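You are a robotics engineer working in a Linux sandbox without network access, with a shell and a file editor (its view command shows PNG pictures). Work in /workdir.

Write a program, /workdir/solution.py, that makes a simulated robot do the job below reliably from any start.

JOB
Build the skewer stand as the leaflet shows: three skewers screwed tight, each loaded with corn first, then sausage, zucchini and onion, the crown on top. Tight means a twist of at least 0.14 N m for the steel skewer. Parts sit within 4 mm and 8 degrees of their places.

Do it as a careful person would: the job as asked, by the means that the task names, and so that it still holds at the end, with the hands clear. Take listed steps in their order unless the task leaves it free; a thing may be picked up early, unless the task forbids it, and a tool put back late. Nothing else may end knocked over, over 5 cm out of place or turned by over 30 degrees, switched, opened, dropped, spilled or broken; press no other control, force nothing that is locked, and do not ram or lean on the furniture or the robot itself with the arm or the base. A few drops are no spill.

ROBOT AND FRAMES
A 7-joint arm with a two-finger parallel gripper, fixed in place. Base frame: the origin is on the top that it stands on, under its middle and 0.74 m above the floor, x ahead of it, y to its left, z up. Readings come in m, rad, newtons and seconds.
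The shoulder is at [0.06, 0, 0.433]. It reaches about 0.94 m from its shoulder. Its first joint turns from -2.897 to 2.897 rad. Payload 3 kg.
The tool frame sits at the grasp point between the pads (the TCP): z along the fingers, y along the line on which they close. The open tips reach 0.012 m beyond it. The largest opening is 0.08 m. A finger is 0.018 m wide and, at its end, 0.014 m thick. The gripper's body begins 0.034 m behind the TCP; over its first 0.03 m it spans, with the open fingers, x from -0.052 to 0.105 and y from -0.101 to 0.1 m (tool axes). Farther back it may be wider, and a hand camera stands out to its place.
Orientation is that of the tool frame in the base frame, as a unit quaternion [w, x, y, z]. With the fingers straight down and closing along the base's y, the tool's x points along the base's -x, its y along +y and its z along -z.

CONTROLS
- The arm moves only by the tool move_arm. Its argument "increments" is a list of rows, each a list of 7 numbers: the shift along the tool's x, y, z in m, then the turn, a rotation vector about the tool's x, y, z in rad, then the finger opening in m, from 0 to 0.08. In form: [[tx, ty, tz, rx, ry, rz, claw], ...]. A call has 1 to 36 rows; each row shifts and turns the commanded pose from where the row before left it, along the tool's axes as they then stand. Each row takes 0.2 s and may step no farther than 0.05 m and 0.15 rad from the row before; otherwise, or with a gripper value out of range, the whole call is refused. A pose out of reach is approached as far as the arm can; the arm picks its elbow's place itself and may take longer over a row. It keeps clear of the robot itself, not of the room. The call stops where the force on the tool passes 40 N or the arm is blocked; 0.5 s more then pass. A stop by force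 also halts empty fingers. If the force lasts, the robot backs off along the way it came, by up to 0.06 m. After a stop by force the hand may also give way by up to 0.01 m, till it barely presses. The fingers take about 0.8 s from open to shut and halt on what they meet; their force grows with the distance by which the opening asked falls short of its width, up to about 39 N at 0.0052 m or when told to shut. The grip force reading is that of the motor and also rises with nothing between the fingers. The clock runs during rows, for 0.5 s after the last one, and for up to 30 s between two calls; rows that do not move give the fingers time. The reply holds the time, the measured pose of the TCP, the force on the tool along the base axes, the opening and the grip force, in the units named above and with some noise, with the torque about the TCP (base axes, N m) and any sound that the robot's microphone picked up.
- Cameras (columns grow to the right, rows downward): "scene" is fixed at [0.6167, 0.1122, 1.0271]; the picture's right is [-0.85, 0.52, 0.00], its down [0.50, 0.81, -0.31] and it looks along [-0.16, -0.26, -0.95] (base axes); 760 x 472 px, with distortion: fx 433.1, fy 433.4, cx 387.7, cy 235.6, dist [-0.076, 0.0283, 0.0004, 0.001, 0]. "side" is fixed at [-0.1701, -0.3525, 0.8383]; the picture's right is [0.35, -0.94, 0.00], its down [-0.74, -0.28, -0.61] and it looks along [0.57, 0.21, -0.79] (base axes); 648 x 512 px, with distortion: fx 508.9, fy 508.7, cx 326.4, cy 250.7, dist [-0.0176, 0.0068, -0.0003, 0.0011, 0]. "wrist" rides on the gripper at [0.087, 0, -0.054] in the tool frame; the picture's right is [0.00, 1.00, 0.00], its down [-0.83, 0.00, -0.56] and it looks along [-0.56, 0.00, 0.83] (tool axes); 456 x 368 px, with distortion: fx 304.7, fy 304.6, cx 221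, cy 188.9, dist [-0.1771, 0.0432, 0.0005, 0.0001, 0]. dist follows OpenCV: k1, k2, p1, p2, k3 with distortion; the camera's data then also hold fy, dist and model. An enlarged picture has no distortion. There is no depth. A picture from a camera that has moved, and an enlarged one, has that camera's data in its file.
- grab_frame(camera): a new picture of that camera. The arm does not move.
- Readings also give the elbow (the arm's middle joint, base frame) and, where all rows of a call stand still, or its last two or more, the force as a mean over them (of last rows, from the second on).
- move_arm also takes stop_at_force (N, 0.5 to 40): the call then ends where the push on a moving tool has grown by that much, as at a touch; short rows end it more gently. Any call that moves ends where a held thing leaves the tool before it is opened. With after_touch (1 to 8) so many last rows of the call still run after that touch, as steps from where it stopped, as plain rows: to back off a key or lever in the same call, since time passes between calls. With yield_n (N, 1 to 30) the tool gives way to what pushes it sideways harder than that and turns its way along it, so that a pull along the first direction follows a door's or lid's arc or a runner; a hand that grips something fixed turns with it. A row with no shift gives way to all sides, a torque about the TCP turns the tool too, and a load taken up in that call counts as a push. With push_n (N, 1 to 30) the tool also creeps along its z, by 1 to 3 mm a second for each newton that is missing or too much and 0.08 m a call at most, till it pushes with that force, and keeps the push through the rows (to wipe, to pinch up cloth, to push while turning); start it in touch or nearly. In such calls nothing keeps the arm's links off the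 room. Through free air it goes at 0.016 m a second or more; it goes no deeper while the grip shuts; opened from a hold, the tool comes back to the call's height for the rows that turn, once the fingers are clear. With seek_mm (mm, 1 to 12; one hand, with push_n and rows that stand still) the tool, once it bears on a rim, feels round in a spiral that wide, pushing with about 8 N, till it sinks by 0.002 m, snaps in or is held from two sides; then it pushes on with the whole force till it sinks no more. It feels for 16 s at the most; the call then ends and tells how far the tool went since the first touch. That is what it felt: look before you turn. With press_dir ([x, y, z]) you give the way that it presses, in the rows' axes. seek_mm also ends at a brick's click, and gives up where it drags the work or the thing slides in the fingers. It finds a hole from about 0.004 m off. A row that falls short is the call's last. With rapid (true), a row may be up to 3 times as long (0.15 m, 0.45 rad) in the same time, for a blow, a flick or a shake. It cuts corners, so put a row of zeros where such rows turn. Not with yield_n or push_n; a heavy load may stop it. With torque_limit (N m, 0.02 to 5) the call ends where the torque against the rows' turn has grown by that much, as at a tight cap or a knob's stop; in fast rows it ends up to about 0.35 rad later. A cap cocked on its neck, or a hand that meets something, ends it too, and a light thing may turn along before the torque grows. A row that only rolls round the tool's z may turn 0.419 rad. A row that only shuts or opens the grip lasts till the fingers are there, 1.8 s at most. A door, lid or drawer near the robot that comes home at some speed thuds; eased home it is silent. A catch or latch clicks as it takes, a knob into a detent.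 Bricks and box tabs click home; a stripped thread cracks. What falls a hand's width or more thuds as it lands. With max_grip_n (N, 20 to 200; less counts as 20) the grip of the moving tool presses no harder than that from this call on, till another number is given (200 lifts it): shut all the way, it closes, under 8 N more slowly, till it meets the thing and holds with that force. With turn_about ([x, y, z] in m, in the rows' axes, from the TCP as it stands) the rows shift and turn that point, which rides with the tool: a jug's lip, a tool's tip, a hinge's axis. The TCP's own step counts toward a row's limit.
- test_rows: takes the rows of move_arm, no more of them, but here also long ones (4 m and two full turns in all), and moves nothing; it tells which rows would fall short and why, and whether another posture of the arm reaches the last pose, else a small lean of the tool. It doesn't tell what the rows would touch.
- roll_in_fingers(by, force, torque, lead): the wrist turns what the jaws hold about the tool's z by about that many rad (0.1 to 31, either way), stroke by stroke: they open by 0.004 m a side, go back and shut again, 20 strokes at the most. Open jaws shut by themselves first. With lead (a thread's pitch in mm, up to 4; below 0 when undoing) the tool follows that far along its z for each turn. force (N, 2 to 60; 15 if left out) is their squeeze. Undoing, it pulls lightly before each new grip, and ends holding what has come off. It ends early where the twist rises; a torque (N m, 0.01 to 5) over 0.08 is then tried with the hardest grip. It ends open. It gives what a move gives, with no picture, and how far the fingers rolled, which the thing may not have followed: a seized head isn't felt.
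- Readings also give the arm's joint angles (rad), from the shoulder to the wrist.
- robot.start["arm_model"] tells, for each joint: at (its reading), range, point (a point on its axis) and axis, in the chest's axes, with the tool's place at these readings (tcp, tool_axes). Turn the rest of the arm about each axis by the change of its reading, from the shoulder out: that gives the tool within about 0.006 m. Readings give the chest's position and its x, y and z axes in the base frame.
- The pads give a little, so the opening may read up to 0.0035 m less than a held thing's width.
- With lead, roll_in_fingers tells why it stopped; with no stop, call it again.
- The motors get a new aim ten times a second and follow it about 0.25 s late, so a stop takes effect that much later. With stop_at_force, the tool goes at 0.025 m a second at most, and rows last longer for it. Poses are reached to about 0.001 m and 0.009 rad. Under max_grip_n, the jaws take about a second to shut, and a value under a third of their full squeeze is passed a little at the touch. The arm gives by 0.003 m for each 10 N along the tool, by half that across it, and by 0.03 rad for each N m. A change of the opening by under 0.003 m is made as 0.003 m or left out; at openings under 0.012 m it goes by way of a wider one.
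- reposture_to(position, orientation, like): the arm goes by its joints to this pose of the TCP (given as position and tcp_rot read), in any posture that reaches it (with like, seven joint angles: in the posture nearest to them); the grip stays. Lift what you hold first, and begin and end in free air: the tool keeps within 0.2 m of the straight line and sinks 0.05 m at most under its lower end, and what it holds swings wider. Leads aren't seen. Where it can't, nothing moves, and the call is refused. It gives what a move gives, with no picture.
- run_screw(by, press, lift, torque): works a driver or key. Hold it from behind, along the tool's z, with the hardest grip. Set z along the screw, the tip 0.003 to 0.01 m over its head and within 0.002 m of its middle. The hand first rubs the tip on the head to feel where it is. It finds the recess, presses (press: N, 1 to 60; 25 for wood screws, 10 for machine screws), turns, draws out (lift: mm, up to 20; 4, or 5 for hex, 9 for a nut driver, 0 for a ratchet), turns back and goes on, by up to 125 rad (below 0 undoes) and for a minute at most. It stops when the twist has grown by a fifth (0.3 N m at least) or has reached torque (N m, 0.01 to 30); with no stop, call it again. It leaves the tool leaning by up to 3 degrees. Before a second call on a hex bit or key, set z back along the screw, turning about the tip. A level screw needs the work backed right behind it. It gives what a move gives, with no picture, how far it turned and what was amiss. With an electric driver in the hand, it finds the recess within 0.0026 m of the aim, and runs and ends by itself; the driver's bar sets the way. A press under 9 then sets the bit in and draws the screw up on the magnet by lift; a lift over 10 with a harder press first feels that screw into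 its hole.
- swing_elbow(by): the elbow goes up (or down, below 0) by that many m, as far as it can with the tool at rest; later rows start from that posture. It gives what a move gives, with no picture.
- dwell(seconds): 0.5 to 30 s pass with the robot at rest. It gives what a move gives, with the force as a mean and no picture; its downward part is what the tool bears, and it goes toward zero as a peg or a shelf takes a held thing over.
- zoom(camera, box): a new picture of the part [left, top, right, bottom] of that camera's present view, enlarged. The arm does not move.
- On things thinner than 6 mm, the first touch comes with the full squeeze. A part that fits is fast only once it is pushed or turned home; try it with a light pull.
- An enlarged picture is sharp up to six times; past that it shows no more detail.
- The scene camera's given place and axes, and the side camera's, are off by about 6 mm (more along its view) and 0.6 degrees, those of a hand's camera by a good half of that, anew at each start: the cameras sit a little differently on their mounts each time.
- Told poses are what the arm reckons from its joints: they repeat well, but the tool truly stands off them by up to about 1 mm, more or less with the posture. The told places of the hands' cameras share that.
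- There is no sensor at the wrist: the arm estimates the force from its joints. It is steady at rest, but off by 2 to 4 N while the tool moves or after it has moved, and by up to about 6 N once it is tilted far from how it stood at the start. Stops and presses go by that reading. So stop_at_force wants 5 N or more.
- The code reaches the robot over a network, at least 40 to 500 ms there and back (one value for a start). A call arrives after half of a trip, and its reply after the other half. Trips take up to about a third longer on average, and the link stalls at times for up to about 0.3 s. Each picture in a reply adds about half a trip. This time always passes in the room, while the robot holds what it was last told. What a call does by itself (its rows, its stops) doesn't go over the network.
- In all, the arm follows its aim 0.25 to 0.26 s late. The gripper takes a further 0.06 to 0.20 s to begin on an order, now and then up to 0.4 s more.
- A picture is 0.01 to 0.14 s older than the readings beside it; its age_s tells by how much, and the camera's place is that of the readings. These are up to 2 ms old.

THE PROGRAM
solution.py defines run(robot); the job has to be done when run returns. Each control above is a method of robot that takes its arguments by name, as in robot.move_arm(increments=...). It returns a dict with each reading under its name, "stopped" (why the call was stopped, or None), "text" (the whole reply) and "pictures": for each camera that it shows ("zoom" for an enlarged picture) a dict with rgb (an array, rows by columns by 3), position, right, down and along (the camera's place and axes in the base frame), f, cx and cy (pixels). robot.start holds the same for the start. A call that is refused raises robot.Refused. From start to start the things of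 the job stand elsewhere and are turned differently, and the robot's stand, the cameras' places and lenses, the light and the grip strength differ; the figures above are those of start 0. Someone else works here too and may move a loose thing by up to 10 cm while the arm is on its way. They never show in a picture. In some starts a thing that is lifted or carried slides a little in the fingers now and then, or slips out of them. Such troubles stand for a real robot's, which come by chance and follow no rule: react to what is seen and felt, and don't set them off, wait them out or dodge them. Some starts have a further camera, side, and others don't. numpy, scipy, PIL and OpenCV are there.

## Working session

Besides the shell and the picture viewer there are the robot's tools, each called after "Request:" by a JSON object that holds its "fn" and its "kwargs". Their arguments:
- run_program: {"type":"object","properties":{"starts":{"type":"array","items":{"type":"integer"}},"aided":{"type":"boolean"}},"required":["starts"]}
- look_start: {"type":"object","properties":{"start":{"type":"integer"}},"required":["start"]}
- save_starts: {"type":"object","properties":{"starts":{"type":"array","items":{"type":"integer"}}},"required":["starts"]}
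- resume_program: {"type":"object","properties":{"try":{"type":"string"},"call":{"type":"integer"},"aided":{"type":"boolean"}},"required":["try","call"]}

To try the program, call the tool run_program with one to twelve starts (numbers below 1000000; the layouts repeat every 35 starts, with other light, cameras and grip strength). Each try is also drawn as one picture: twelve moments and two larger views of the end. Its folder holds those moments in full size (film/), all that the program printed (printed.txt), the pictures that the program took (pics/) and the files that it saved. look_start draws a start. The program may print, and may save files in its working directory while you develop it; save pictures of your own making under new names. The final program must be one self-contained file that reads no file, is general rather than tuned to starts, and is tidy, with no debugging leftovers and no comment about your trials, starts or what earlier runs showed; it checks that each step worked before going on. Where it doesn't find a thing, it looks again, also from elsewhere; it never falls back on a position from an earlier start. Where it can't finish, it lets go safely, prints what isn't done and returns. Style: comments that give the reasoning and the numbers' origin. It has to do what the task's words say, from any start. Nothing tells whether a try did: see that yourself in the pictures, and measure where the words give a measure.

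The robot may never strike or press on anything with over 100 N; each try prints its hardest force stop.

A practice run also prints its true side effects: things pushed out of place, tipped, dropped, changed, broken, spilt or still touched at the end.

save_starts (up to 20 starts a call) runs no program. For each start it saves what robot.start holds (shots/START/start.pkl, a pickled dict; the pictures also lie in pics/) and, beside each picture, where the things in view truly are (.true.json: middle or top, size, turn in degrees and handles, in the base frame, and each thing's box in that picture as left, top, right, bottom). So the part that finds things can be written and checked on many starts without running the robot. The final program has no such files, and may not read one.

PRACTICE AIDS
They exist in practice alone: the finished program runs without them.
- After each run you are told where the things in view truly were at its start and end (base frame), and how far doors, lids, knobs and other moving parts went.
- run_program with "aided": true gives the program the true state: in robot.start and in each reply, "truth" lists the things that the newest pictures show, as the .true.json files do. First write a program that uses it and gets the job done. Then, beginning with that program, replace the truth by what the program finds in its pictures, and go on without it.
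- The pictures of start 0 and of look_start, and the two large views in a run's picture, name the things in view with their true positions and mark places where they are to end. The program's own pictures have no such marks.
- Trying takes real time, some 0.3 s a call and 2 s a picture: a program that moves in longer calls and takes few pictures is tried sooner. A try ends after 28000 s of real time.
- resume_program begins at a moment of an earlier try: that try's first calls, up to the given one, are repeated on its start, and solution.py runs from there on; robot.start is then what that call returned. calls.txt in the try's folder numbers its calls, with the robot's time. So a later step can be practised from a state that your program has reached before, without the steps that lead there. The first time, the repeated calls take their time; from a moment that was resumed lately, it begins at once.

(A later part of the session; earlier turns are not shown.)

```bash
cd /workdir; cat src/k_job.py dev/trace.py dev/aid.py dev/lib.py dev/mk.py dev/sub.py
```

```text
# ---------------------------------------------------------------------------- the job

TRIES = 8  # for each part
LEAD = 0.001  # the thread's pitch
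SPIN = 23.0  # a skewer is seated after three turns; its rod then slips in the fingers, at about 0.1 N m
# Past that the twist grows by 0.0135 N m a degree: this turn brings it to about 0.25 N m, well
# over the 0.14 that are asked for, and under the 0.33 at which the foot slips in the fingers.
LAST_TURN = np.radians(11)


class Builder(Handler):
    def __init__(self, robot):
        super().__init__(robot)
        self.done = []

    def persist(self, step, *arguments):
        """Do a step, trying again after each setback."""
        for _ in range(TRIES):
            try:
                self.recover()
                return step(*arguments)
            except (Setback, self.robot.Refused) as why:
                reason = why
                print(f"Trying again: {why}")
        raise Setback(reason)

    def fetch(self, kind, suits):
        """Take the part of this kind that is surest and, of equals, nearest to the robot."""
        if not self.search({kind: 1}):
            raise Setback(f"no {kind} is to be seen")
        self.take(min(self.sure_of(kind), key=lambda part: apart(part.spot, SHOULDER) - part.belief), suits)

    def stud_order(self):
        """The order in which the hand has most room to reach each foot between the skewers before."""
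        def least_gap(order):
            trial, gaps = Layout(self.layout.room, self.layout.pan), []
            for index in order:
                gaps.append(max([-1] + [plan.gap for plan in trial.plan_tighten(index)]))
                trial.stacks[index].append("skewer")
            return min(gaps)
        return max(permutations(range(3)), key=least_gap)

    def turning(self, index, start, angle, step=0.13, lead=0.0):
        """Poses that turn the hand clockwise about a stud, sinking by lead for each turn."""
        stud = self.layout.stud(index)
        return [stud @ pose(-lead * part / TURN * UP, -part * UP) @ inverse(stud) @ start
                for part in np.linspace(0, angle, 2 + int(abs(angle) / step))[1:]]

    def screw_on(self, index):
        self.fetch("skewer", lambda held: self.layout.plan_strokes(held, index))
        plan = self.first_in_reach(self.layout.plan_strokes(self.held, index), "screw the skewer on")
        plan = plan._replace(path=np.array([shifted(plan.path[0], -0.004 * UP), plan.path[-1]]))
        self.lower_onto(plan, (THREAD_START + STUD_TOP) / 2)
        self.held, start = None, self.arm.tool
        self.layout.stacks[index].append("skewer")
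        self.way_out = descents(start[None], HOVER - start[2, 3])[0]
        # Each stroke returns by the very rows that it went, so the fingers find the rod
        # where they left it. Only an upright hand turns quickly without straying.
        step = 0.3 if tilt(start) > np.pi - 0.05 else 0.14
        poses = self.turning(index, start, plan.sweep, step, LEAD)
        for _ in range(int(np.ceil(SPIN / plan.sweep))):
            self.arm.opening = 0.0
            rows = self.arm.still(1) + self.arm.rows(poses, start) + self.arm.still(2)
            self.arm.opening = plan.opening
            rows += self.arm.still(1) + self.arm.rows([*poses[-2::-1], start], poses[-1]) + self.arm.still(2)
            if not self.arm.send(rows, rapid=True):
                raise Setback(self.arm.reading["stopped"])
        self.withdraw()

    def twist(self):
        """The mean of several readings of the torque about the upright, which is noisy."""
        return np.mean([self.robot.dwell(seconds=0.5)["wrist_torque"][2] for _ in range(3)])

    def tighten(self, index):
        plan = self.first_in_reach(self.layout.plan_tighten(index), "grip the skewer's foot")
        self.arm.opening = plan.opening
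        self.travel(plan.path[-1])
        self.way_out = plan.path
        self.move(plan.path[::-1], stop_at_force=8)
        self.arm.grip(0.0, max_grip_n=200)
        poses = self.turning(index, self.arm.tool, plan.sweep)
        self.move(self.turning(index, self.arm.tool, LAST_TURN))
        held = self.twist()
        self.arm.grip(plan.opening)
        self.move(poses[-1:])
        self.twisted = held - self.twist()
        self.way_out = descents(poses[-1][None], HOVER - poses[-1][2, 3])[0]
        self.withdraw()

    def load(self, kind, index):
        self.fetch(kind, lambda held: self.layout.plan_load(held, index, self.arm.tool))
        plan = self.first_in_reach(self.layout.plan_load(self.held, index, self.arm.tool), f"put the {kind} on")
        self.lower_onto(plan, TIPS - 0.008)
        self.let_go()
        if kind in FOODS:
            self.layout.stacks[index].append(kind)
        self.withdraw()

    def build(self):
        self.persist(self.survey)
        order = self.stud_order()
        for index in order:
            self.persist(self.screw_on, index)
            self.persist(self.tighten, index)
        for kind, index in product(FOODS, order):
            self.persist(self.load, kind, index)
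        self.persist(self.load, "crown", None)


def run(robot):
    builder = Builder(robot)
    try:
        builder.build()
    except Setback as why:
        print(f"Stopped: {why}")
# dev only: prints what the job does, and the truth beside it when aided
import time as _time, traceback as _tb, pickle
np.set_printoptions(precision=4,suppress=True,linewidth=200)
_KIND={'corn wheel':'corn','sausage slice':'sausage','zucchini slice':'zucchini','onion slice':'onion','steel skewer':'skewer','skewer crown':'crown','skewer pan':'pan'}
class _Spy:
    def __init__(s,r): s.r=r; s.start=r.start; s.Refused=r.Refused; s.n=0; s.t=0; s.truth=r.start.get('truth')
    def __getattr__(s,name):
        f=getattr(s.r,name)
        def g(**k):
            s.n+=1; o=f(**k); s.t=o.get('time',s.t)
            if o.get('truth'): s.truth=o['truth']
            _CALLS.append((s.n,s.t,name,*[o.get(k) for k in ('position','tcp_rot','joint angles','wrist_force','wrist_torque','opening','stopped','truth')]))
            heard=[l for l in o['text'].split('\n') if l.startswith('heard')]
            if o.get('stopped') or heard: _say(s,'  !',(o.get('stopped') or '').split(';')[0].replace('the force on the tool changed by as much as was asked','touch')[:150],*heard,'z',o['position'][2],'F',o['wrist_force'])
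            return o
        return g
_OUT=open('trace.txt','w'); _CALLS=[]
def _say(r,*a): print('%d/%.0f'%(r.n,r.t),*a,file=_OUT,flush=True)
def print(*a,_p=print,**k):
    _p(*a,**k)
    if 'file' not in k: _p('>>',*a,file=_OUT,flush=True)
def _near(r,kind,p):
    c=[t for t in (r.truth or []) if _KIND.get(t['name'])==kind]
    if not c: return ''
    t=min(c,key=lambda t:np.linalg.norm(np.array(t['centre'])-p)); return 'true-est %s tilt %s'%(((np.array(t['centre'])-p)*1e3).round(1),t['tilt'])
def _mid(kind,P): return place(P,(0.0105,0,0.017) if kind=='crown' else (0,0,(FOODS[kind].height if kind in FOODS else 0.156)/2))
def _wrap(cls,name,after,before=None):
    f=getattr(cls,name)
    def g(self,*a,**k):
        if before: before(self,*a,**k)
        o=f(self,*a,**k)
        if after: after(self,o,*a,**k)
        return o
    setattr(cls,name,g)
_VIEWS=[]
def _looked(s,v): (_VIEWS.append((s.robot.n,v.opening,dict(position=v.told[:3,3],right=v.told[:3,0],down=v.told[:3,1],along=v.told[:3,2]))),_keep(s))
_wrap(Scout,'look',_looked)
def _state(s):
    L=s.layout
    return dict(error=s.camera.error,wood=s.camera.wood,seat=s.camera.seat,room=(L.room.corner,*L.room.frames),pan=L.pan,stacks=[list(x) for x in L.stacks],loose=[(p.kind,p.pose,p.belief) for p in L.loose],held=s.held and (s.held.kind,s.held.pose,s.in_sight))
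_STATES={}
def _keep(s):
    if s.layout: _STATES[s.robot.n]=_state(s)
def _surveyed(s,o):
    _say(s.robot,'surveyed; seat',(s.camera.error[:3,3]*1e3).round(1),'pan',s.layout.pan[:2,3],_near(s.robot,'pan',place(s.layout.pan,(0.0117,0,0.013))),{k:[round(float(p.belief),1) for p in s.layout.loose if p.kind==k] for k in NEEDED})
_wrap(Scout,'survey',_surveyed)
_wrap(Scout,'locate',lambda s,o,part,views:(len(views)>1 or not o) and _say(s.robot,'  locate',len(views),part.kind,o,part.spot.round(3),'tilt %.0f'%np.degrees(tilt(part.pose)),_near(s.robot,part.kind,_mid(part.kind,part.pose))))
_wrap(Handler,'close_in',lambda s,p,part,suits:_say(s.robot,'  plan gap %.0f lean %.2f r %.2f twist %.0f q3 %.2f'%(p.gap*1e3,np.pi-tilt(p.path[0]),apart(part.spot,SHOULDER),np.degrees(polar(p.path[0])[3]),s.arm.reading['joint angles'][2])))
def _cg(s,view):
    _keep(s); P=view.tool@s.held.pose; now=s.measure_held(view,s.in_sight,0.002); d=inverse(s.in_sight)@now.pose
    _say(s.robot,'  held o',s.arm.reading['opening'],'ref-est',((s.in_sight-s.held.pose)[:3,3]*1e3).round(1),'now-ref',((now.pose-s.in_sight)[:3,3]*1e3).round(1),'%.1f deg s%.2f'%(np.degrees(np.linalg.norm(rotation_vector(d))),now.support),_near(s.robot,s.held.kind,_mid(s.held.kind,P)))
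_wrap(Handler,'check_grip',None,_cg)
_wrap(Scout,'locate_pan',lambda s,o,v:apart(s._pan[:3,3],s.layout.pan[:3,3])>0.0006 and _say(s.robot,'  pan moved',((s.layout.pan-s._pan)[:2,3]*1e3).round(1),'%.2f deg'%np.degrees(rotation_vector(s.layout.pan@inverse(s._pan))[2])),lambda s,v:setattr(s,'_pan',s.layout.pan))
def _st(a,o,point,target,n): a._aim=(point,target); a._off=(place(a.tool,point)-target)[:2]
_wrap(Arm,'steer',_st)
_wrap(Arm,'sink',lambda a,o,*x,**k:k and _say(a.robot,'  sink off',(a._off*1e3).round(1),'->',((place(a.tool,a._aim[0])-a._aim[1])[:2]*1e3).round(1),'z %.4f'%place(a.tool,a._aim[0])[2]))
_wrap(Arm,'swing_to',None,lambda a,g:a.robot.n>40 and _say(a.robot,'  reposture from',np.round(a.reading['joint angles'],2)))
for _n in ('screw_on','tighten','load','set_down'):
    _wrap(Builder,_n,None,lambda s,*a,_n=_n:(_keep(s),_say(s.robot,_n.upper(),*a)))
def _tr(s,index,*a): _say(s.robot,'  skewer',[(t['centre'],t['yaw'],t['tilt']) for t in (s.robot.truth or []) if t['name']=='steel skewer' and apart(t['centre'],s.layout.stud(index)[:3,3])<0.02])
_wrap(Builder,'screw_on',lambda s,o,i:_tr(s,i)); _wrap(Builder,'tighten',lambda s,o,i:(_tr(s,i),_say(s.robot,'  twist %.2f'%s.twisted,np.round(s.arm.reading['joint angles'],2))))
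_run=run
def run(robot):
    spy=_Spy(robot); t0=_time.time()
    try: _run(spy)
    except Exception: print(_tb.format_exc())
    finally:
        _say(spy,'END real %.0f cpu %.0f'%(_time.time()-t0,_time.process_time())); pickle.dump((_STATES,_VIEWS,_CALLS),open('states.pkl','wb'))
import pickle
np.set_printoptions(precision=4,suppress=True,linewidth=200)
ROOMS={0: ([0.311, -0.226], [[0.7721, -0.586, 1.5708], [0.7805, -0.5865, 1.572], [0.7701, -0.588, 1.5675]]), 1: ([0.214, -0.373], [[0.6801, -0.6935, 1.5704], [0.6724, -0.6929, 1.5724], [0.6723, -0.6849, 1.5698]]), 2: ([0.428, 0.039], [[1.005, 0.1047, 2.3609], [1.0052, 0.1032, 2.356], [0.9984, 0.1014, 2.3596]]), 3: ([0.28, -0.325], [[0.7305, -0.6938, 1.5685], [0.7299, -0.6938, 1.567], [0.7274, -0.6912, 1.5684]]), 4: ([0.339, -0.173], [[0.7841, -0.5368, 1.5694], [0.7778, -0.5379, 1.5685], [0.781, -0.5346, 1.5684]]), 5: ([0.329, 0.101], [[1.0037, 0.1575, 2.3477], [1.0072, 0.1615, 2.3446], [0.9965, 0.1586, 2.3488]]), 6: ([0.224, -0.356], [[0.6795, -0.6928, 1.575], [0.6707, -0.6917, 1.5774], [0.6729, -0.6894, 1.5749]]), 7: ([0.313, -0.323], [[0.7724, -0.6908, 1.5747], [0.7637, -0.6926, 1.5773], [0.7642, -0.6904, 1.575]]), 8: ([0.301, 0.331], [[0.6951, 0.7815, 3.1361], [0.694, 0.78, 3.1375], [0.6929, 0.7755, 3.1362]]), 9: ([0.322, -0.324], [[0.771, -0.6819, 1.5756], [0.7603, -0.6829, 1.5831], [0.7599, -0.6775, 1.5755]]), 10: ([0.344, -0.289], [[0.774, -0.6367, 1.5708], [0.7686, -0.6366, 1.5663], [0.773, -0.637, 1.5694]]), 11: ([0.378, -0.309], [[0.8363, -0.6485, 1.5726], [0.8231, -0.6489, 1.572], [0.8269, -0.6442, 1.5731]]), 12: ([0.33, -0.325], [[0.7784, -0.6861, 1.564], [0.7676, -0.688, 1.5636], [0.7716, -0.6847, 1.5637]]), 13: ([0.28, -0.325], [[0.7384, -0.667, 1.5703], [0.7293, -0.671, 1.5707], [0.7323, -0.6679, 1.5711]]),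 14: ([0.317, 0.389], [[0.6464, 0.8217, 3.1416], [0.6477, 0.8211, -3.1389], [0.6366, 0.822, -3.1406]]), 15: ([0.357, -0.102], [[0.9389, -0.0399, 2.3535], [0.9349, -0.0501, 2.3561], [0.9285, -0.0417, 2.3545]]), 16: ([0.356, 0.32], [[0.695, 0.7768, 3.1335], [0.6954, 0.7795, 3.1353], [0.6921, 0.772, 3.1344]]), 17: ([0.482, -0.011], [[1.029, 0.0584, 2.3527], [1.0274, 0.0555, 2.3519], [1.0256, 0.0577, 2.3539]]), 18: ([0.281, -0.317], [[0.7312, -0.6807, 1.5596], [0.7204, -0.6799, 1.5611], [0.7233, -0.6766, 1.5614]]), 19: ([0.488, 0.038], [[1.0383, 0.1385, 2.3611], [1.0413, 0.1404, 2.3578], [1.0343, 0.1376, 2.3606]]), 20: ([0.258, -0.313], [[0.7359, -0.6532, 1.5777], [0.7322, -0.6528, 1.579], [0.73, -0.6436, 1.5763]]), 21: ([0.316, -0.334], [[0.7985, -0.6809, 1.5631], [0.7856, -0.6817, 1.5623], [0.7898, -0.6798, 1.5631]]), 22: ([0.448, -0.001], [[1.0243, 0.0445, 2.3501], [1.0161, 0.0396, 2.3534], [1.0151, 0.0431, 2.3511]]), 23: ([0.269, -0.343], [[0.7329, -0.6465, 1.5708], [0.7303, -0.6467, 1.5659], [0.7317, -0.6472, 1.5676]]), 24: ([0.28, -0.225], [[0.7205, -0.5888, 1.5678], [0.7296, -0.5884, 1.5678], [0.7201, -0.5873, 1.5664]]), 25: ([0.289, 0.305], [[0.6905, 0.7818, 3.133], [0.6921, 0.7714, 3.1311], [0.6896, 0.7756, 3.1325]]), 26: ([0.38, -0.275], [[0.8442, -0.6266, 1.5772], [0.8367, -0.6264, 1.5767], [0.8374, -0.6294, 1.5786]]), 27: ([0.489, -0.039], [[1.0347, 0.0676, 2.3476], [1.0062, 0.0367, 2.3506], [1.0236, 0.066, 2.3477]]), 28: ([0.23, -0.325], [[0.6976, -0.6964, 1.5639], [0.6854, -0.697, 1.5623], [0.6925, -0.6948, 1.5655]]), 29: ([0.278, -0.317], [[0.7298, -0.6911, 1.5812], [0.7211, -0.69, 1.5837], [0.723, -0.6863, 1.5825]]), 30: ([0.312, -0.378], [[0.7796, -0.707, 1.5725], [0.7715, -0.7065, 1.5713], [0.7728, -0.6942, 1.5696]]), 31: ([0.33, -0.325], [[0.7928, -0.6939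, 1.5708], [0.7706, -0.6964, 1.5699], [0.7926, -0.6942, 1.5699]]), 32: ([0.275, -0.322], [[0.7297, -0.6728, 1.5702], [0.7239, -0.6773, 1.5712], [0.7213, -0.6719, 1.5713]]), 33: ([0.41, 0.09], [[1.0065, 0.1728, 2.3531], [1.0014, 0.1667, 2.3518], [1.0011, 0.1692, 2.3533]]), 34: ([0.332, 0.119], [[0.9701, 0.1394, 2.3623], [0.9703, 0.137, 2.3554], [0.9652, 0.1372, 2.3617]])}
KIND={'corn wheel':'corn','sausage slice':'sausage','zucchini slice':'zucchini','onion slice':'onion','steel skewer':'skewer','skewer crown':'crown','skewer pan':'pan'}
def true_pose(t,room=None):
    k=KIND[t['name']]; c=np.array(t['centre']); yaw=np.radians(t['yaw'])
    if k=='pan': return pose(c*[1,1,0],(yaw-np.pi/2)*UP)@pose((-0.0117,0,0))
    if k=='crown': return pose(c-0.017*UP,(yaw+np.pi/2)*UP)@pose((-0.0105,0,0))
    P=pose(c)
    if t['tilt']>3 and room is not None and k in FOODS:
        l=place(inverse(room.frames[1]),c); d=np.r_[l[:2]-BOARD[0,:2],BOARD[1,:2]-l[:2]]; i=d.argmin()
        out=room.corner[:3,:3]@[[-1,0,0],[0,-1,0],[1,0,0],[0,1,0]][i]
        P=pose(c,np.cross(UP,out)*np.radians(t['tilt']))
    return P@pose(-(FOODS[k].height if k in FOODS else SKEWER_LENGTH)/2*UP)

def aid_layout(T):
    T=[t for t in T if t['name'] in KIND]; pan=[true_pose(t) for t in T if t['name']=='skewer pan'][0]
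    s=min(ROOMS,key=lambda s:apart(ROOMS[s][0],pan[:3,3])); room=Room(*[pose((x,y,0),a*UP) for x,y,a in ROOMS[s][1]])
    lay=Layout(room,pan); lay.loose=[Part(KIND[t['name']],true_pose(t,room)) for t in T if t['name']!='skewer pan']
    return lay
def tell(a,tag=''):
    l=a.reading; print(tag,'p',l['position'],'F',np.round(l['wrist_force'],1),'q',np.round(l['joint angles'],2),'o',l['opening'],l['stopped'] or '')
LOG=[]
def snap(robot,a,cam,tag,**extra):
    g=robot.grab_frame(camera='wrist'); p=g['pictures']['wrist']
    LOG.append(dict(tag=tag,pic={k:v for k,v in p.items() if k!='rgb'},truth=g.get('truth'),opening=a.reading['opening'],tool=a.tool,**extra))
    return View(p,cam,a.reading['opening'])
def dump(robot):
    st=dict(robot.start); st['pictures']={'wrist':{k:v for k,v in st['pictures']['wrist'].items() if k!='rgb'}}
    pickle.dump((LOG,st),open('log.pkl','wb'))
import sys, glob, pickle, json
sys.path.insert(0,'/workdir/dev')
exec(''.join(open(f).read() for f in sorted(glob.glob('/workdir/src/[a-y]_*.py'))))
from mont import mont
from data import truth
np.set_printoptions(precision=4,suppress=True,linewidth=200)
def surveys(only=None):
    out={}
    for f in sorted(glob.glob('/workdir/runs/01[34]_start*/log.pkl')):
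        s=int(f.split('start')[1].split('/')[0])
        if only and s not in only: continue
        log,st=pickle.load(open(f,'rb')); cam=Camera(st)
        out[s]=[View(c,cam,0.08) for l,c,t in log]
    return out
def bgr(v,s=1,gam=0.8):
    return cv2.resize((255*(v.rgb[:,:,::-1]/255.)**gam).astype(np.uint8),None,fx=s,fy=s,interpolation=cv2.INTER_CUBIC)
def dots(im,q,s=1,col=(0,0,255),r=0):
    for p in q: cv2.circle(im,tuple(np.round((p+0.5)*s-0.5).astype(int)),r,col,-1)
def show(L,cols,w): mont(L,'/workdir/pics/v.png',cols,w)
KIND={'corn wheel':'corn','sausage slice':'sausage','zucchini slice':'zucchini','onion slice':'onion','steel skewer':'skewer','skewer crown':'crown','skewer pan':'pan'}
def true_pose(t,room=None):
    k=KIND[t['name']]; c=np.array(t['centre']); yaw=np.radians(t['yaw'])
    if k=='pan': return pose(c*[1,1,0],(yaw-np.pi/2)*UP)@pose((-0.0117,0,0))
    if k=='crown': return pose(c-0.017*UP,(yaw+np.pi/2)*UP)@pose((-0.0105,0,0))
    P=pose(c)
    if t['tilt']>3 and room is not None and k in FOODS:
        l=place(inverse(room.frames[1]),c); d=np.r_[l[:2]-BOARD[0,:2],BOARD[1,:2]-l[:2]]; i=d.argmin()
        out=room.corner[:3,:3]@[[-1,0,0],[0,-1,0],[1,0,0],[0,1,0]][i]
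        P=pose(c,np.cross(UP,out)*np.radians(t['tilt']))
    return P@pose(-(FOODS[k].height if k in FOODS else SKEWER_LENGTH)/2*UP)
def true_layout(s):
    room=Room(*pickle.load(open('/workdir/dev/rooms.pkl','rb'))[s]); T=[t for t in truth(s) if t['name'] in KIND]
    lay=Layout(room,[true_pose(t) for t in T if t['name']=='skewer pan'][0])
    lay.loose=[Part(KIND[t['name']],true_pose(t,room)) for t in T if t['name']!='skewer pan']
    return lay
def load(run):
    d=glob.glob(f'/workdir/runs/{run}')[0]; log,st=pickle.load(open(d+'/log.pkl','rb')); cam=Camera(st)
    files=[f for f in sorted(glob.glob(d+'/pics/*_wrist.png'),key=lambda f:int(f.split('/')[-1].split('_')[0])) if '/000_' not in f]
    assert len(files)>=len(log),(len(files),len(log))
    for e,f in zip(log,files):
        e['file']=f; e['view']=View(dict(e['pic'],rgb=cv2.imread(f)[:,:,::-1]),cam,e['opening'])
    return log,st,cam
def offsets(shape,frame,v,reach=0.002):
    """rows: body xyz, along xyz, outward offset (m), clear, for the points in view"""
    E=shape(place(inverse(frame),v.eye)); tagged=[]
    p=Probe(v,shape,frame,reach); o,c=p.peaks()
    return np.c_[E[p.use,:6],o,c]
def calibrated(run,s):
    log,st,cam=load(run); lay=true_layout(s); cam.wood=wood_colour([e['view'] for e in log[:7]])
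    V=[e['view'] for e in log if e['tag'].startswith('pan')]
    f=fit(pan_shape,lay.pan,V,(0.003,0.003,0,0,0,0.03),0.012,seat_doubt=(0.003,0.003,0.007,0.006,0.006,0.006))
    f=fit(pan_shape,f.pose,V,(0.001,0.001,0,0,0,0.01),0.003,seat_doubt=(0.002,0.002,0.002,0.004,0.004,0.004))
    cam.doubt=0.002
    for e in log: e['view']=View(dict(e['pic'],rgb=cv2.imread(e['file'])[:,:,::-1]),cam,e['opening'])
    return log,cam,f.pose
def crop(v,P,size,pts=None,n=380,gam=0.7):
    q=v.pixels(P); h=size*v.focal[0]/np.linalg.norm(P-v.eye)/2; k=2*h/n
    M=np.array([[k,0,q[0]-h],[0,k,q[1]-h]]); im=cv2.warpAffine(bgr(v,1,gam),M,(n,n),flags=cv2.INTER_CUBIC|cv2.WARP_INVERSE_MAP)
    if pts is not None:
        for p in (v.pixels(pts)-q+h)/k: cv2.circle(im,tuple(np.round(p).astype(int).clip(-999,999)),1,(0,0,255),-1)
    return im
def drawn(v,shape,frame,size,z=0.012,**k): return crop(v,place(frame,(0,0,z)),size,place(frame,shape(place(inverse(frame),v.eye))[:,:3]),**k)
def quick(s):
    """the calibrated views of run 016, from the stored calibration"""
    log,st,cam=load(f'016_start{s}'); cam.error,cam.wood,pan=pickle.load(open('/workdir/dev/cal.pkl','rb'))[s]; cam.doubt=0.002
    for e in log: e['view']=View(dict(e['pic'],rgb=cv2.imread(e['file'])[:,:,::-1]),cam,e['opening'])
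    return log,cam,pan
class Replay:
    """views and states of a traced run"""
    def __init__(s,run):
        s.dir=glob.glob(f'/workdir/runs/{run}')[0]; d=pickle.load(open(s.dir+'/states.pkl','rb')); s.states,s.views=d[:2]; s.calls=d[2] if len(d)>2 else None
        s.files=[f for f in sorted(glob.glob(s.dir+'/pics/*_wrist.png'),key=lambda f:int(f.split('/')[-1].split('_')[0])) if '/000_' not in f]
    def state(s,n):
        ks=sorted(s.states); return s.states[max([k for k in ks if k<=n] or ks[:1])]
    def builder(s,n):
        st=s.state(n); b=Builder.__new__(Builder); b.camera=Camera.__new__(Camera); b.camera.__dict__.update(error=st['error'],wood=st['wood'],seat=st['seat'],doubt=0.002)
        L=b.layout=Layout(Room(*st['room']),st['pan']); L.stacks=[list(x) for x in st['stacks']]; L.loose=[Part(*p) for p in st['loose']]
        b.held=st['held'] and Part(*st['held'][:2]); b.in_sight=st['held'] and st['held'][2]; return b
    def view(s,n,b=None):
        b=b or s.builder(n); k=min(range(len(s.views)),key=lambda k:abs(s.views[k][0]-n)); f=s.files[k]
        j=json.load(open(f[:-4]+'.json')); j['rgb']=cv2.imread(f)[:,:,::-1]
        if len(s.views[k])>2: j.update(s.views[k][2])
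        j.setdefault('f',j.get('fx')); return View(j,b.camera,s.views[k][1])
def masked(v): im=bgr(v); im[v.open==0]=im[v.open==0]//2+np.uint8([60,0,0]); return im
# builds solution.py = src + the given dev files
import sys,glob
src=''.join(open(f).read() for f in sorted(glob.glob('/workdir/src/[a-y]_*.py')))
for f in sys.argv[1:]: src+='\n'+open(f).read()
open('/workdir/solution.py','w').write(src)
def sub(p,*pairs):
    p='/workdir/'+p; s=open(p).read()
    for a,b in zip(pairs[::2],pairs[1::2]):
        if isinstance(a,tuple):
            i=s.index(a[0]); j=s.index(a[1],i) if a[1] else len(s); s=s[:i]+b+s[j:]
        else:
            assert a in s,(p,a); s=s.replace(a,b)
    open(p,'w').write(s)
```

```bash
cd /workdir; for s in 0 5; do echo "=== $s"; cut -c1-230 runs/020_start$s/trace.txt | head -60; done
```

```text
=== 0
84/166 surveyed; seat [-1.6 -1.7 -2.7] pan [ 0.3116 -0.2251] true-est [-0.2 -0.6  0. ] tilt 0 {'skewer': [1.0, 1.0, 1.0], 'corn': [1.0, 1.0], 'sausage': [1.0, 1.0, 1.0], 'zucchini': [1.0, 1.0, 1.0, 0.7], 'onion': [1.0, 1.0, 1.0], 
85/169   reposture from [-2.69  0.82  2.    2.58 -0.82  1.14 -2.48]
87/176 SCREW_ON 2
92/181   locate 2 skewer True [ 0.129 -0.309  0.   ] tilt 0 true-est [0.6 1.  0. ] tilt 0
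92/181   plan gap 30 lean 0.15 r 0.32 twist 115 q3 -1.66
99/193   held o 0.0055 ref-est [ 0.4 -0.5 -0.1] now-ref [-0.6 -0.1  0.1] 0.0 deg s0.98 true-est [-0.2  0.2  0.2] tilt 0
101/196   ! stopped in row 8: touch z 0.1607 F [0.3, 0.4, -1.2]
101/196   sink off [-0.1 -0.1] -> [ 0.5 -0.1] z 0.0251
103/197   held o 0.0055 ref-est [ 0.4 -0.5 -0.1] now-ref [-0.6  0.   0.1] 0.0 deg s0.96 true-est [-0.1  0.3 -0.2] tilt 0
106/202   ! stopped in row 8: touch z 0.1525 F [-1.3, 0.0, -4.1]
106/202   sink off [0.2 0.2] -> [0.  0.6] z 0.0169
119/289   ! stopped in row 9: the held thing left the tool z 0.1529 F [-1.6, -0.4, 2.4]
>> Trying again: stopped in row 9: the held thing left the tool; the commanded pose is now the measured one
>> Trying again: there is no clear way
>> Trying again: there is no clear way
>> Trying again: there is no clear way
>> Trying again: there is no clear way
>> Trying again: there is no clear way
>> Trying again: there is no clear way
>> Trying again: there is no clear way
>> Stopped: there is no clear way
120/291 END real 214 cpu 16
=== 5
76/147 surveyed; seat [2.4 1.3 0.4] pan [0.3284 0.1016] true-est [ 0.9 -0.7  0. ] tilt 0 {'skewer': [1.0, 1.0, 1.0, 0.6], 'corn': [1.0, 1.0, 1.0], 'sausage': [1.0, 1.0, 1.0], 'zucchini': [1.0, 1.0, 1.0, 0.1], 'onion': [1.0, 1.0, 1
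76/147 SCREW_ON 2
82/161   locate 2 skewer True [ 0.235 -0.132  0.   ] tilt 0 true-est [47.5 88.6  0. ] tilt 0
82/161   plan gap 30 lean 0.60 r 0.22 twist -38 q3 -0.90
89/174   held o 0.0056 ref-est [-0.1  0.3 -0.1] now-ref [ 0.6 -0.2  0.4] 0.0 deg s0.87 true-est [  -3.3 -138.4  -32.1] tilt 0
94/180   ! stopped in row 6: touch z 0.1609 F [-1.3, -0.1, 0.4]
94/180   sink off [-0.2  0.3] -> [0.1 0.3] z 0.0249
96/181   held o 0.0056 ref-est [-0.1  0.1 -0.1] now-ref [ 0.1 -0.1  0.1] 0.0 deg s0.83 true-est [  -3.8 -138.7  -32.3] tilt 0
101/187   ! stopped in row 8: touch z 0.153 F [1.0, -2.3, -0.4]
101/187   sink off [0.1 0.5] -> [-0.2 -0.7] z 0.0170
113/281   skewer []
113/281 TIGHTEN 2
127/307   skewer []
127/307   twist 0.23 [ 0.58 -0.06 -0.25  2.8   0.1   0.96  0.31]
127/307 SCREW_ON 0
132/312   locate 2 skewer True [ 0.283 -0.042  0.   ] tilt 0 true-est [ 0.5 -0.6  0. ] tilt 0
132/312   plan gap 30 lean 0.45 r 0.23 twist 3 q3 -0.49
139/323   held o 0.0056 ref-est [0.1 0.1 0. ] now-ref [0.2 0.2 0.1] 0.0 deg s0.88 true-est [0.4 0.1 0.5] tilt 0
139/323   pan moved [1.1 0.5] 0.00 deg
142/327   ! stopped in row 8: touch z 0.1606 F [-0.1, 0.1, -1.4]
142/327   sink off [ 0.  -0.1] -> [ 0.  -0.4] z 0.0249
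144/328   held o 0.0056 ref-est [0.1 0.1 0. ] now-ref [0.7 0.  0.3] 0.0 deg s0.88 true-est [ 0.2 -0.1  0.2] tilt 0
146/332   ! stopped in row 8: touch z 0.1608 F [-2.2, -1.0, -0.2]
146/332   sink off [0.2 0.2] -> [-0.1 -0.1] z 0.0251
148/333   held o 0.0056 ref-est [0.1 0.1 0. ] now-ref [ 0.1 -0.   0. ] 0.0 deg s0.85 true-est [0.6 0.9 0.8] tilt 0
153/339   ! stopped in row 6: touch z 0.1607 F [-1.1, -0.6, 0.0]
153/339   sink off [-0.1  0.4] -> [0.5 0.4] z 0.0250
155/340   held o 0.0056 ref-est [0.1 0.1 0. ] now-ref [ 0.  -0.1  0. ] 0.0 deg s0.90 true-est [0.9 0.9 0.6] tilt 1
159/345   ! stopped in row 8: touch z 0.1607 F [-1.2, -0.7, 0.2]
159/345   sink off [-0.1 -0.2] -> [ 0.2 -0.1] z 0.0250
161/346   held o 0.0056 ref-est [0.1 0.1 0. ] now-ref [0.2 0.4 0.1] 0.0 deg s0.83 true-est [1.2 1.  0.2] tilt 0
163/350   ! stopped in row 8: touch z 0.1604 F [-1.0, -0.8, 0.3]
163/350   sink off [ 0.2 -0.2] -> [0.6 0.2] z 0.0247
165/351   held o 0.0056 ref-est [0.1 0.1 0. ] now-ref [0.2 0.4 0.1] 0.0 deg s0.88 true-est [1.1 0.1 0.2] tilt 1
167/355   ! stopped in row 8: touch z 0.1603 F [-0.3, -1.0, -0.5]
167/355   sink off [-0.2 -0.1] -> [-0.2 -0.2] z 0.0246
169/356   held o 0.0056 ref-est [0.1 0.1 0. ] now-ref [ 0.1 -0.   0.1] 0.0 deg s0.77 true-est [0.5 0.8 0. ] tilt 0
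171/360   ! stopped in row 8: touch z 0.1597 F [-0.7, -0.6, -1.8]
171/360   sink off [-0.   0.2] -> [-0.7 -0.3] z 0.0240
173/361   held o 0.0056 ref-est [0.1 0.1 0. ] now-ref [0.9 0.3 0.4] 0.0 deg s0.85 true-est [ 0.3 -0.4  0.5] tilt 1
175/365   ! stopped in row 8: touch z 0.1522 F [-4.2, -3.4, -4.8]
175/365   sink off [ 0.2 -0.1] -> [-1.9 -2.1] z 0.0165
187/459   skewer [([0.355, 0.069, 0.092], -29.0, 0)]
187/459 TIGHTEN 0
201/483   skewer [([0.355, 0.069, 0.092], -39.0, 0)]
201/483   twist 0.12 [ 0.47  0.06 -0.14  2.64 -0.22  0.99 -0.41]
201/483 SCREW_ON 1
206/489   locate 2 skewer True [ 0.406 -0.019  0.   ] tilt 0 true-est [0.2 0.6 0. ] tilt 0
206/489   plan gap 30 lean 0.00 r 0.35 twist 71 q3 -0.38
213/502   held o 0.0056 ref-est [ 0.5 -0.2 -0. ] now-ref [-0.6  0.1  0. ] 0.0 deg s1.00 true-est [-0.5 -0.9 -0.1] tilt 0
213/502   pan moved [0.3 0.9] 0.00 deg
215/505   ! stopped in row 8: touch z 0.1604 F [-0.7, -0.7, -0.8]
215/505   sink off [ 0.2 -0. ] -> [0.2 0.5] z 0.0250
217/506   held o 0.0056 ref-est [ 0.5 -0.2 -0. ] now-ref [-1.8  0.2  0. ] 0.0 deg s0.96 true-est [-0.9 -0.2 -0.2] tilt 0
222/512   ! stopped in row 7: touch z 0.1609 F [-1.7, -0.6, -1.5]
222/512   sink off [ 0.4 -0.3] -> [0.1 0.2] z 0.0255
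224/513   held o 0.0056 ref-est [ 0.5  0.  -0. ] now-ref [-0.1  0.   0. ] 0.0 deg s0.98 true-est [ 0.8 -0.2  0.7] tilt 1
224/513   pan moved [1.4 1.4] -0.04 deg
229/519   ! stopped in row 6: touch z 0.1602 F [-1.7, -1.1, 3.4]
229/519   sink off [-0.6 -0.6] -> [-0.8 -0.4] z 0.0248
```

```bash
cd /workdir; for s in 2 3; do echo "=== $s"; cut -c1-210 runs/020_start$s/trace.txt | head -90; done
```

```text
=== 2
84/160 surveyed; seat [1.6 0.9 6.6] pan [0.4279 0.039 ] true-est [ 0.4 -0.3  0. ] tilt 0 {'skewer': [1.0, 1.0, 1.0, 1.0], 'corn': [1.0, 1.0], 'sausage': [1.0, 1.0, 1.0], 'zucchini': [1.0, 1.0, 1.0, 0.5], 'onion
85/164   reposture from [-0.76 -0.53  0.87  2.62  0.49  0.94 -3.48]
87/169 SCREW_ON 2
92/177   locate 2 skewer True [ 0.203 -0.17   0.   ] tilt 0 true-est [147.1 -13.    0. ] tilt 0
92/177   plan gap 30 lean 0.45 r 0.22 twist 5 q3 -0.78
99/189   held o 0.0058 ref-est [ 0.3 -0.   0.2] now-ref [0.2 0.2 0.1] 0.0 deg s0.94 true-est [  22.4 -149.4  -32.4] tilt 0
103/194   ! stopped in row 8: touch z 0.1535 F [0.3, -1.0, 0.4]
103/194   sink off [0.2 0. ] -> [ 0.3 -0.1] z 0.0174
120/292   skewer []
120/292 TIGHTEN 2
134/318   skewer []
134/318   twist 0.21 [ 0.42  0.14 -0.32  2.53  0.03  1.05  0.16]
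134/318 SCREW_ON 0
139/323   locate 2 skewer True [ 0.35  -0.183  0.   ] tilt 0 true-est [ 0.5 -0.5  0. ] tilt 0
139/323   plan gap 30 lean 0.00 r 0.34 twist 25 q3 -0.66
146/337   held o 0.0058 ref-est [0.3 0.1 0. ] now-ref [-0.4 -0.1 -0. ] 0.0 deg s0.98 true-est [-0.4 -0.1  0.3] tilt 0
149/341   ! stopped in row 8: touch z 0.1525 F [-3.8, -0.1, -3.5]
149/341   sink off [ 0.1 -0. ] -> [-0.4 -0.7] z 0.0166
156/390   skewer [([0.458, 0.008, 0.092], 64.0, 0)]
157/392   reposture from [ 1.21 -0.81 -1.14  2.57 -0.81  1.15 -2.37]
159/396 TIGHTEN 0
173/422   skewer [([0.458, 0.008, 0.092], 53.0, 0)]
173/422   twist 0.23 [ 0.43  0.3  -0.48  2.32  0.34  1.13  0.31]
173/422 SCREW_ON 1
178/427   locate 2 skewer True [ 0.408 -0.119  0.   ] tilt 0 true-est [ 0.5 -0.7  0. ] tilt 0
178/427   plan gap 30 lean 0.00 r 0.37 twist -19 q3 -0.59
186/442   held o 0.0058 ref-est [ 0.3 -0.1  0. ] now-ref [-0.1  0.  -0. ] 0.0 deg s0.92 true-est [-0.2 -0.6  0.6] tilt 0
186/442   pan moved [ 1.  -0.7] 0.03 deg
188/446   ! stopped in row 8: touch z 0.1526 F [-0.8, 1.1, 1.0]
188/446   sink off [ 0.2 -0. ] -> [ 1.2 -0.1] z 0.0168
195/494   skewer [([0.437, 0.079, 0.092], 112.0, 0)]
196/496   reposture from [ 1.4  -0.85 -1.15  2.58 -0.83  1.16 -2.17]
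198/499 TIGHTEN 1
212/523   skewer [([0.437, 0.079, 0.092], 101.0, 0)]
212/523   twist 0.09 [ 0.7   0.26 -0.4   2.38 -0.11  1.06 -0.51]
212/523 LOAD corn 2
217/534   locate 2 corn True [0.608 0.064 0.009] tilt 0 true-est [-1.2 -0.   0.1] tilt 0
217/534   plan gap 7 lean 0.30 r 0.55 twist 136 q3 -0.31
218/537   ! stopped in row 2: the arm was blocked (forearm on something outside) z 0.0457 F [-1.6, -1.2, -1.3]
>> Trying again: stopped in row 2: the arm was blocked (forearm on something outside); the commanded pose is now the measured one
219/539 LOAD corn 2
224/547   locate 2 corn True [0.608 0.064 0.009] tilt 0 true-est [-1.2 -0.  -0.2] tilt 0
224/547   plan gap 7 lean 0.30 r 0.55 twist 136 q3 -0.31
225/550   ! stopped in row 2: the arm was blocked (forearm on something outside) z 0.0601 F [-1.7, -0.3, -1.8]
>> Trying again: stopped in row 2: the arm was blocked (forearm on something outside); the commanded pose is now the measured one
226/551 LOAD corn 2
231/561   locate 2 corn True [0.608 0.064 0.01 ] tilt 0 true-est [-1.4  0.2 -0.7] tilt 0
231/561   plan gap 7 lean 0.30 r 0.55 twist 128 q3 -0.29
232/563   ! stopped in row 2: the arm was blocked (forearm on something outside) z 0.0417 F [-1.6, -0.5, -0.1]
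>> Trying again: stopped in row 2: the arm was blocked (forearm on something outside); the commanded pose is now the measured one
233/565 LOAD corn 2
238/575   locate 2 corn True [0.607 0.064 0.009] tilt 0 true-est [-0.3  0.4 -0.1] tilt 0
238/575   plan gap 10 lean 0.30 r 0.55 twist 76 q3 -0.25
245/584   held o 0.0454 ref-est [0.1 0.2 0.4] now-ref [ 0.2 -0.1  0.2] 0.4 deg s0.90 true-est [-0.6  0.  -0.2] tilt 0
245/584   pan moved [-1.3  0.4] 0.00 deg
248/589   ! stopped in row 8: touch z 0.1851 F [-0.5, -3.0, -0.7]
248/589   sink off [0.2 0.1] -> [-0.1 -0.4] z 0.1671
250/590   held o 0.0454 ref-est [0.1 0.2 0.4] now-ref [ 0.2 -0.1  0.1] 0.3 deg s0.88 true-est [ 0.2  0.7 -0.1] tilt 0
253/596   sink off [-0.3  0. ] -> [-0.3 -0.4] z 0.1276
255/598 LOAD corn 0
267/623   locate 2 corn True [0.285 0.006 0.   ] tilt 0 true-est [ 0.9 -0.8 -0.1] tilt 0
267/623   plan gap 12 lean 0.30 r 0.23 twist -24 q3 -0.33
274/631   held o 0.0454 ref-est [0.2 0.2 0.4] now-ref [ 0.1 -0.1  0.2] 0.3 deg s0.82 true-est [ 0.8 -0.9 -0.1] tilt 1
274/631   pan moved [-0.1  0.7] 0.00 deg
279/638   sink off [-0.  -0.3] -> [-0.8  0.2] z 0.1277
280/639   !  heard: thud z 0.1454 F [-0.5, -0.1, 0.1]
281/640 LOAD corn 1
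>> Trying again: no corn is to be seen
313/732 LOAD corn 1
>> Trying again: no corn is to be seen
344/821 LOAD corn 1
>> Trying again: no corn is to be seen
375/910 LOAD corn 1
>> Trying again: no corn is to be seen
407/1003 LOAD corn 1
>> Trying again: no corn is to be seen
439/1095 LOAD corn 1
>> Trying again: no corn is to be seen
471/1188 LOAD corn 1
>> Trying again: no corn is to be seen
501/1268 LOAD corn 1
>> Trying again: no corn is to be seen
>> Stopped: no corn is to be seen
532/1354 END real 865 cpu 72
=== 3
62/108 surveyed; seat [ 1.2 -4.4 -0.7] pan [ 0.2802 -0.3249] true-est [-0.2  0.2 -0. ] tilt 0 {'skewer': [1.0, 1.0, 1.0], 'corn': [1.0, 1.0, 0.8], 'sausage': [1.0, 1.0, 1.0], 'zucchini': [1.0, 1.0, 1.0, 0.6], '
62/108 SCREW_ON 2
67/115   locate 2 skewer True [ 0.038 -0.389  0.   ] tilt 0 true-est [ 76.3 -27.3   0. ] tilt 0
67/115   plan gap 30 lean 0.00 r 0.39 twist 26 q3 -0.69
74/129   held o 0.0058 ref-est [ 0.2 -0.3 -0. ] now-ref [-0.5 -0.   0. ] 0.0 deg s0.96 true-est [-130.1 -111.4  -32.9] tilt 0
79/135   ! stopped in row 8: touch z 0.1534 F [-0.6, 0.6, 2.4]
79/135   sink off [ 0.9 -1.6] -> [ 0.4 -1.7] z 0.0173
86/185   skewer []
87/187   reposture from [ 0.12 -0.77 -1.11  2.59 -0.77  1.11 -2.27]
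89/191 TIGHTEN 2
103/217   skewer []
103/217   twist 0.23 [-0.56  0.19 -0.39  2.47 -0.1   1.04 -0.02]
103/217 SCREW_ON 0
108/224   locate 2 skewer True [ 0.114 -0.415  0.   ] tilt 0 true-est [ 0.3 -0.6  0. ] tilt 0
108/224   plan gap 30 lean 0.00 r 0.42 twist -7 q3 -0.51
115/238   held o 0.0058 ref-est [-0.1 -0.4 -0. ] now-ref [-0.4  0.1 -0. ] 0.0 deg s0.96 true-est [0.4 1.2 0.4] tilt 0
115/238   pan moved [-0.9  0.1] 0.04 deg
118/243   ! stopped in row 8: touch z 0.1533 F [-0.8, 2.1, 1.9]
118/243   sink off [ 0.2 -0.1] -> [ 0.8 -1.1] z 0.0173
125/292   skewer [([0.28, -0.368, 0.092], 53.0, 0)]
125/292 TIGHTEN 0
139/321   skewer [([0.28, -0.368, 0.092], 43.0, 0)]
139/321   twist 0.22 [ 0.1   0.9  -1.23  2.14  0.79  1.47 -0.27]
140/324   reposture from [ 0.87  0.92 -1.97  2.57  0.89  1.22 -0.31]
142/329 SCREW_ON 1
147/335   locate 2 skewer True [ 0.074 -0.465  0.   ] tilt 0 true-est [ 0.3 -0.9  0. ] tilt 0
147/335   plan gap 30 lean 0.00 r 0.47 twist 6 q3 -0.69
154/350   held o 0.0054 ref-est [ 0.  -0.1  0. ] now-ref [-0.2 -0.4 -0. ] 0.0 deg s0.94 true-est [ 0.2  1.2 -0.1] tilt 0
154/350   pan moved [ 0.3 -1.2] 0.00 deg
156/354   ! stopped in row 8: touch z 0.1523 F [-1.6, 1.6, 1.9]
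156/354   sink off [ 0.2 -0.1] -> [-0.2  0.2] z 0.0169
163/402   skewer [([0.316, -0.304, 0.092], 29.0, 0)]
164/404   reposture from [ 0.3  -0.81 -1.13  2.58 -0.81  1.14 -2.35]
166/408 TIGHTEN 1
180/433   skewer [([0.316, -0.304, 0.092], 19.0, 0)]
180/433   twist -0.05 [-0.29  0.25 -0.44  2.4  -0.26  0.99 -0.64]
180/433 LOAD corn 2
183/438   locate 1 corn False [ 0.284 -0.163  0.   ] tilt 0 true-est [2.4 2.3 0. ] tilt 0
185/441   locate 2 corn True [ 0.286 -0.161 -0.001] tilt 0 true-est [ 0.4 -0.5  0.7] tilt 0
185/441   plan gap 30 lean 0.00 r 0.28 twist -32 q3 0.36
192/452   held o 0.0454 ref-est [-0.1 -0.1  0.3] now-ref [-0.1 -0.3  0. ] 0.1 deg s0.92 true-est [ 0.3 -0.6  0.7] tilt 0
196/458   sink off [-0.1 -0.2] -> [ 0.  -0.7] z 0.1301
197/460   !  heard: thud z 0.1458 F [-0.5, 1.2, 0.8]
198/461 LOAD corn 0
>> Trying again: the corn is not where it was
201/465 LOAD corn 0
>> Trying again: the corn is not where it was
204/470 LOAD corn 0
211/487   locate 2 corn True [ 0.591 -0.26   0.008] tilt 0 true-est [-0.1 -0.2  1.3] tilt 0
211/487   plan gap 30 lean 0.00 r 0.59 twist 56 q3 -0.13
218/497   held o 0.0458 ref-est [ 0.4 -0.3  0.1] now-ref [ 0.2  0.1 -0.1] 0.2 deg s1.00 true-est [-0.2 -0.4  0.8] tilt 0
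223/505   sink off [-0.4 -0.2] -> [-0.3  0.1] z 0.1301
224/506   !  heard: thud z 0.1462 F [-1.4, 1.8, 0.2]
225/507 LOAD corn 1
>> Trying again: the corn is not where it was
234/527 LOAD corn 1
>> Trying again: the corn is not where it was
243/550 LOAD corn 1
>> Trying again: the corn is not where it was
252/573 LOAD corn 1
>> Trying again: the corn is not where it was
261/596 LOAD corn 1
>> Trying again: the corn is not where it was
270/619 LOAD corn 1
>> Trying again: the corn is not where it was
279/642 LOAD corn 1
>> Trying again: the corn is not where it was
288/666 LOAD corn 1
>> Trying again: the corn is not where it was
>> Stopped: the corn is not where it was
297/688 END real 460 cpu 33
```

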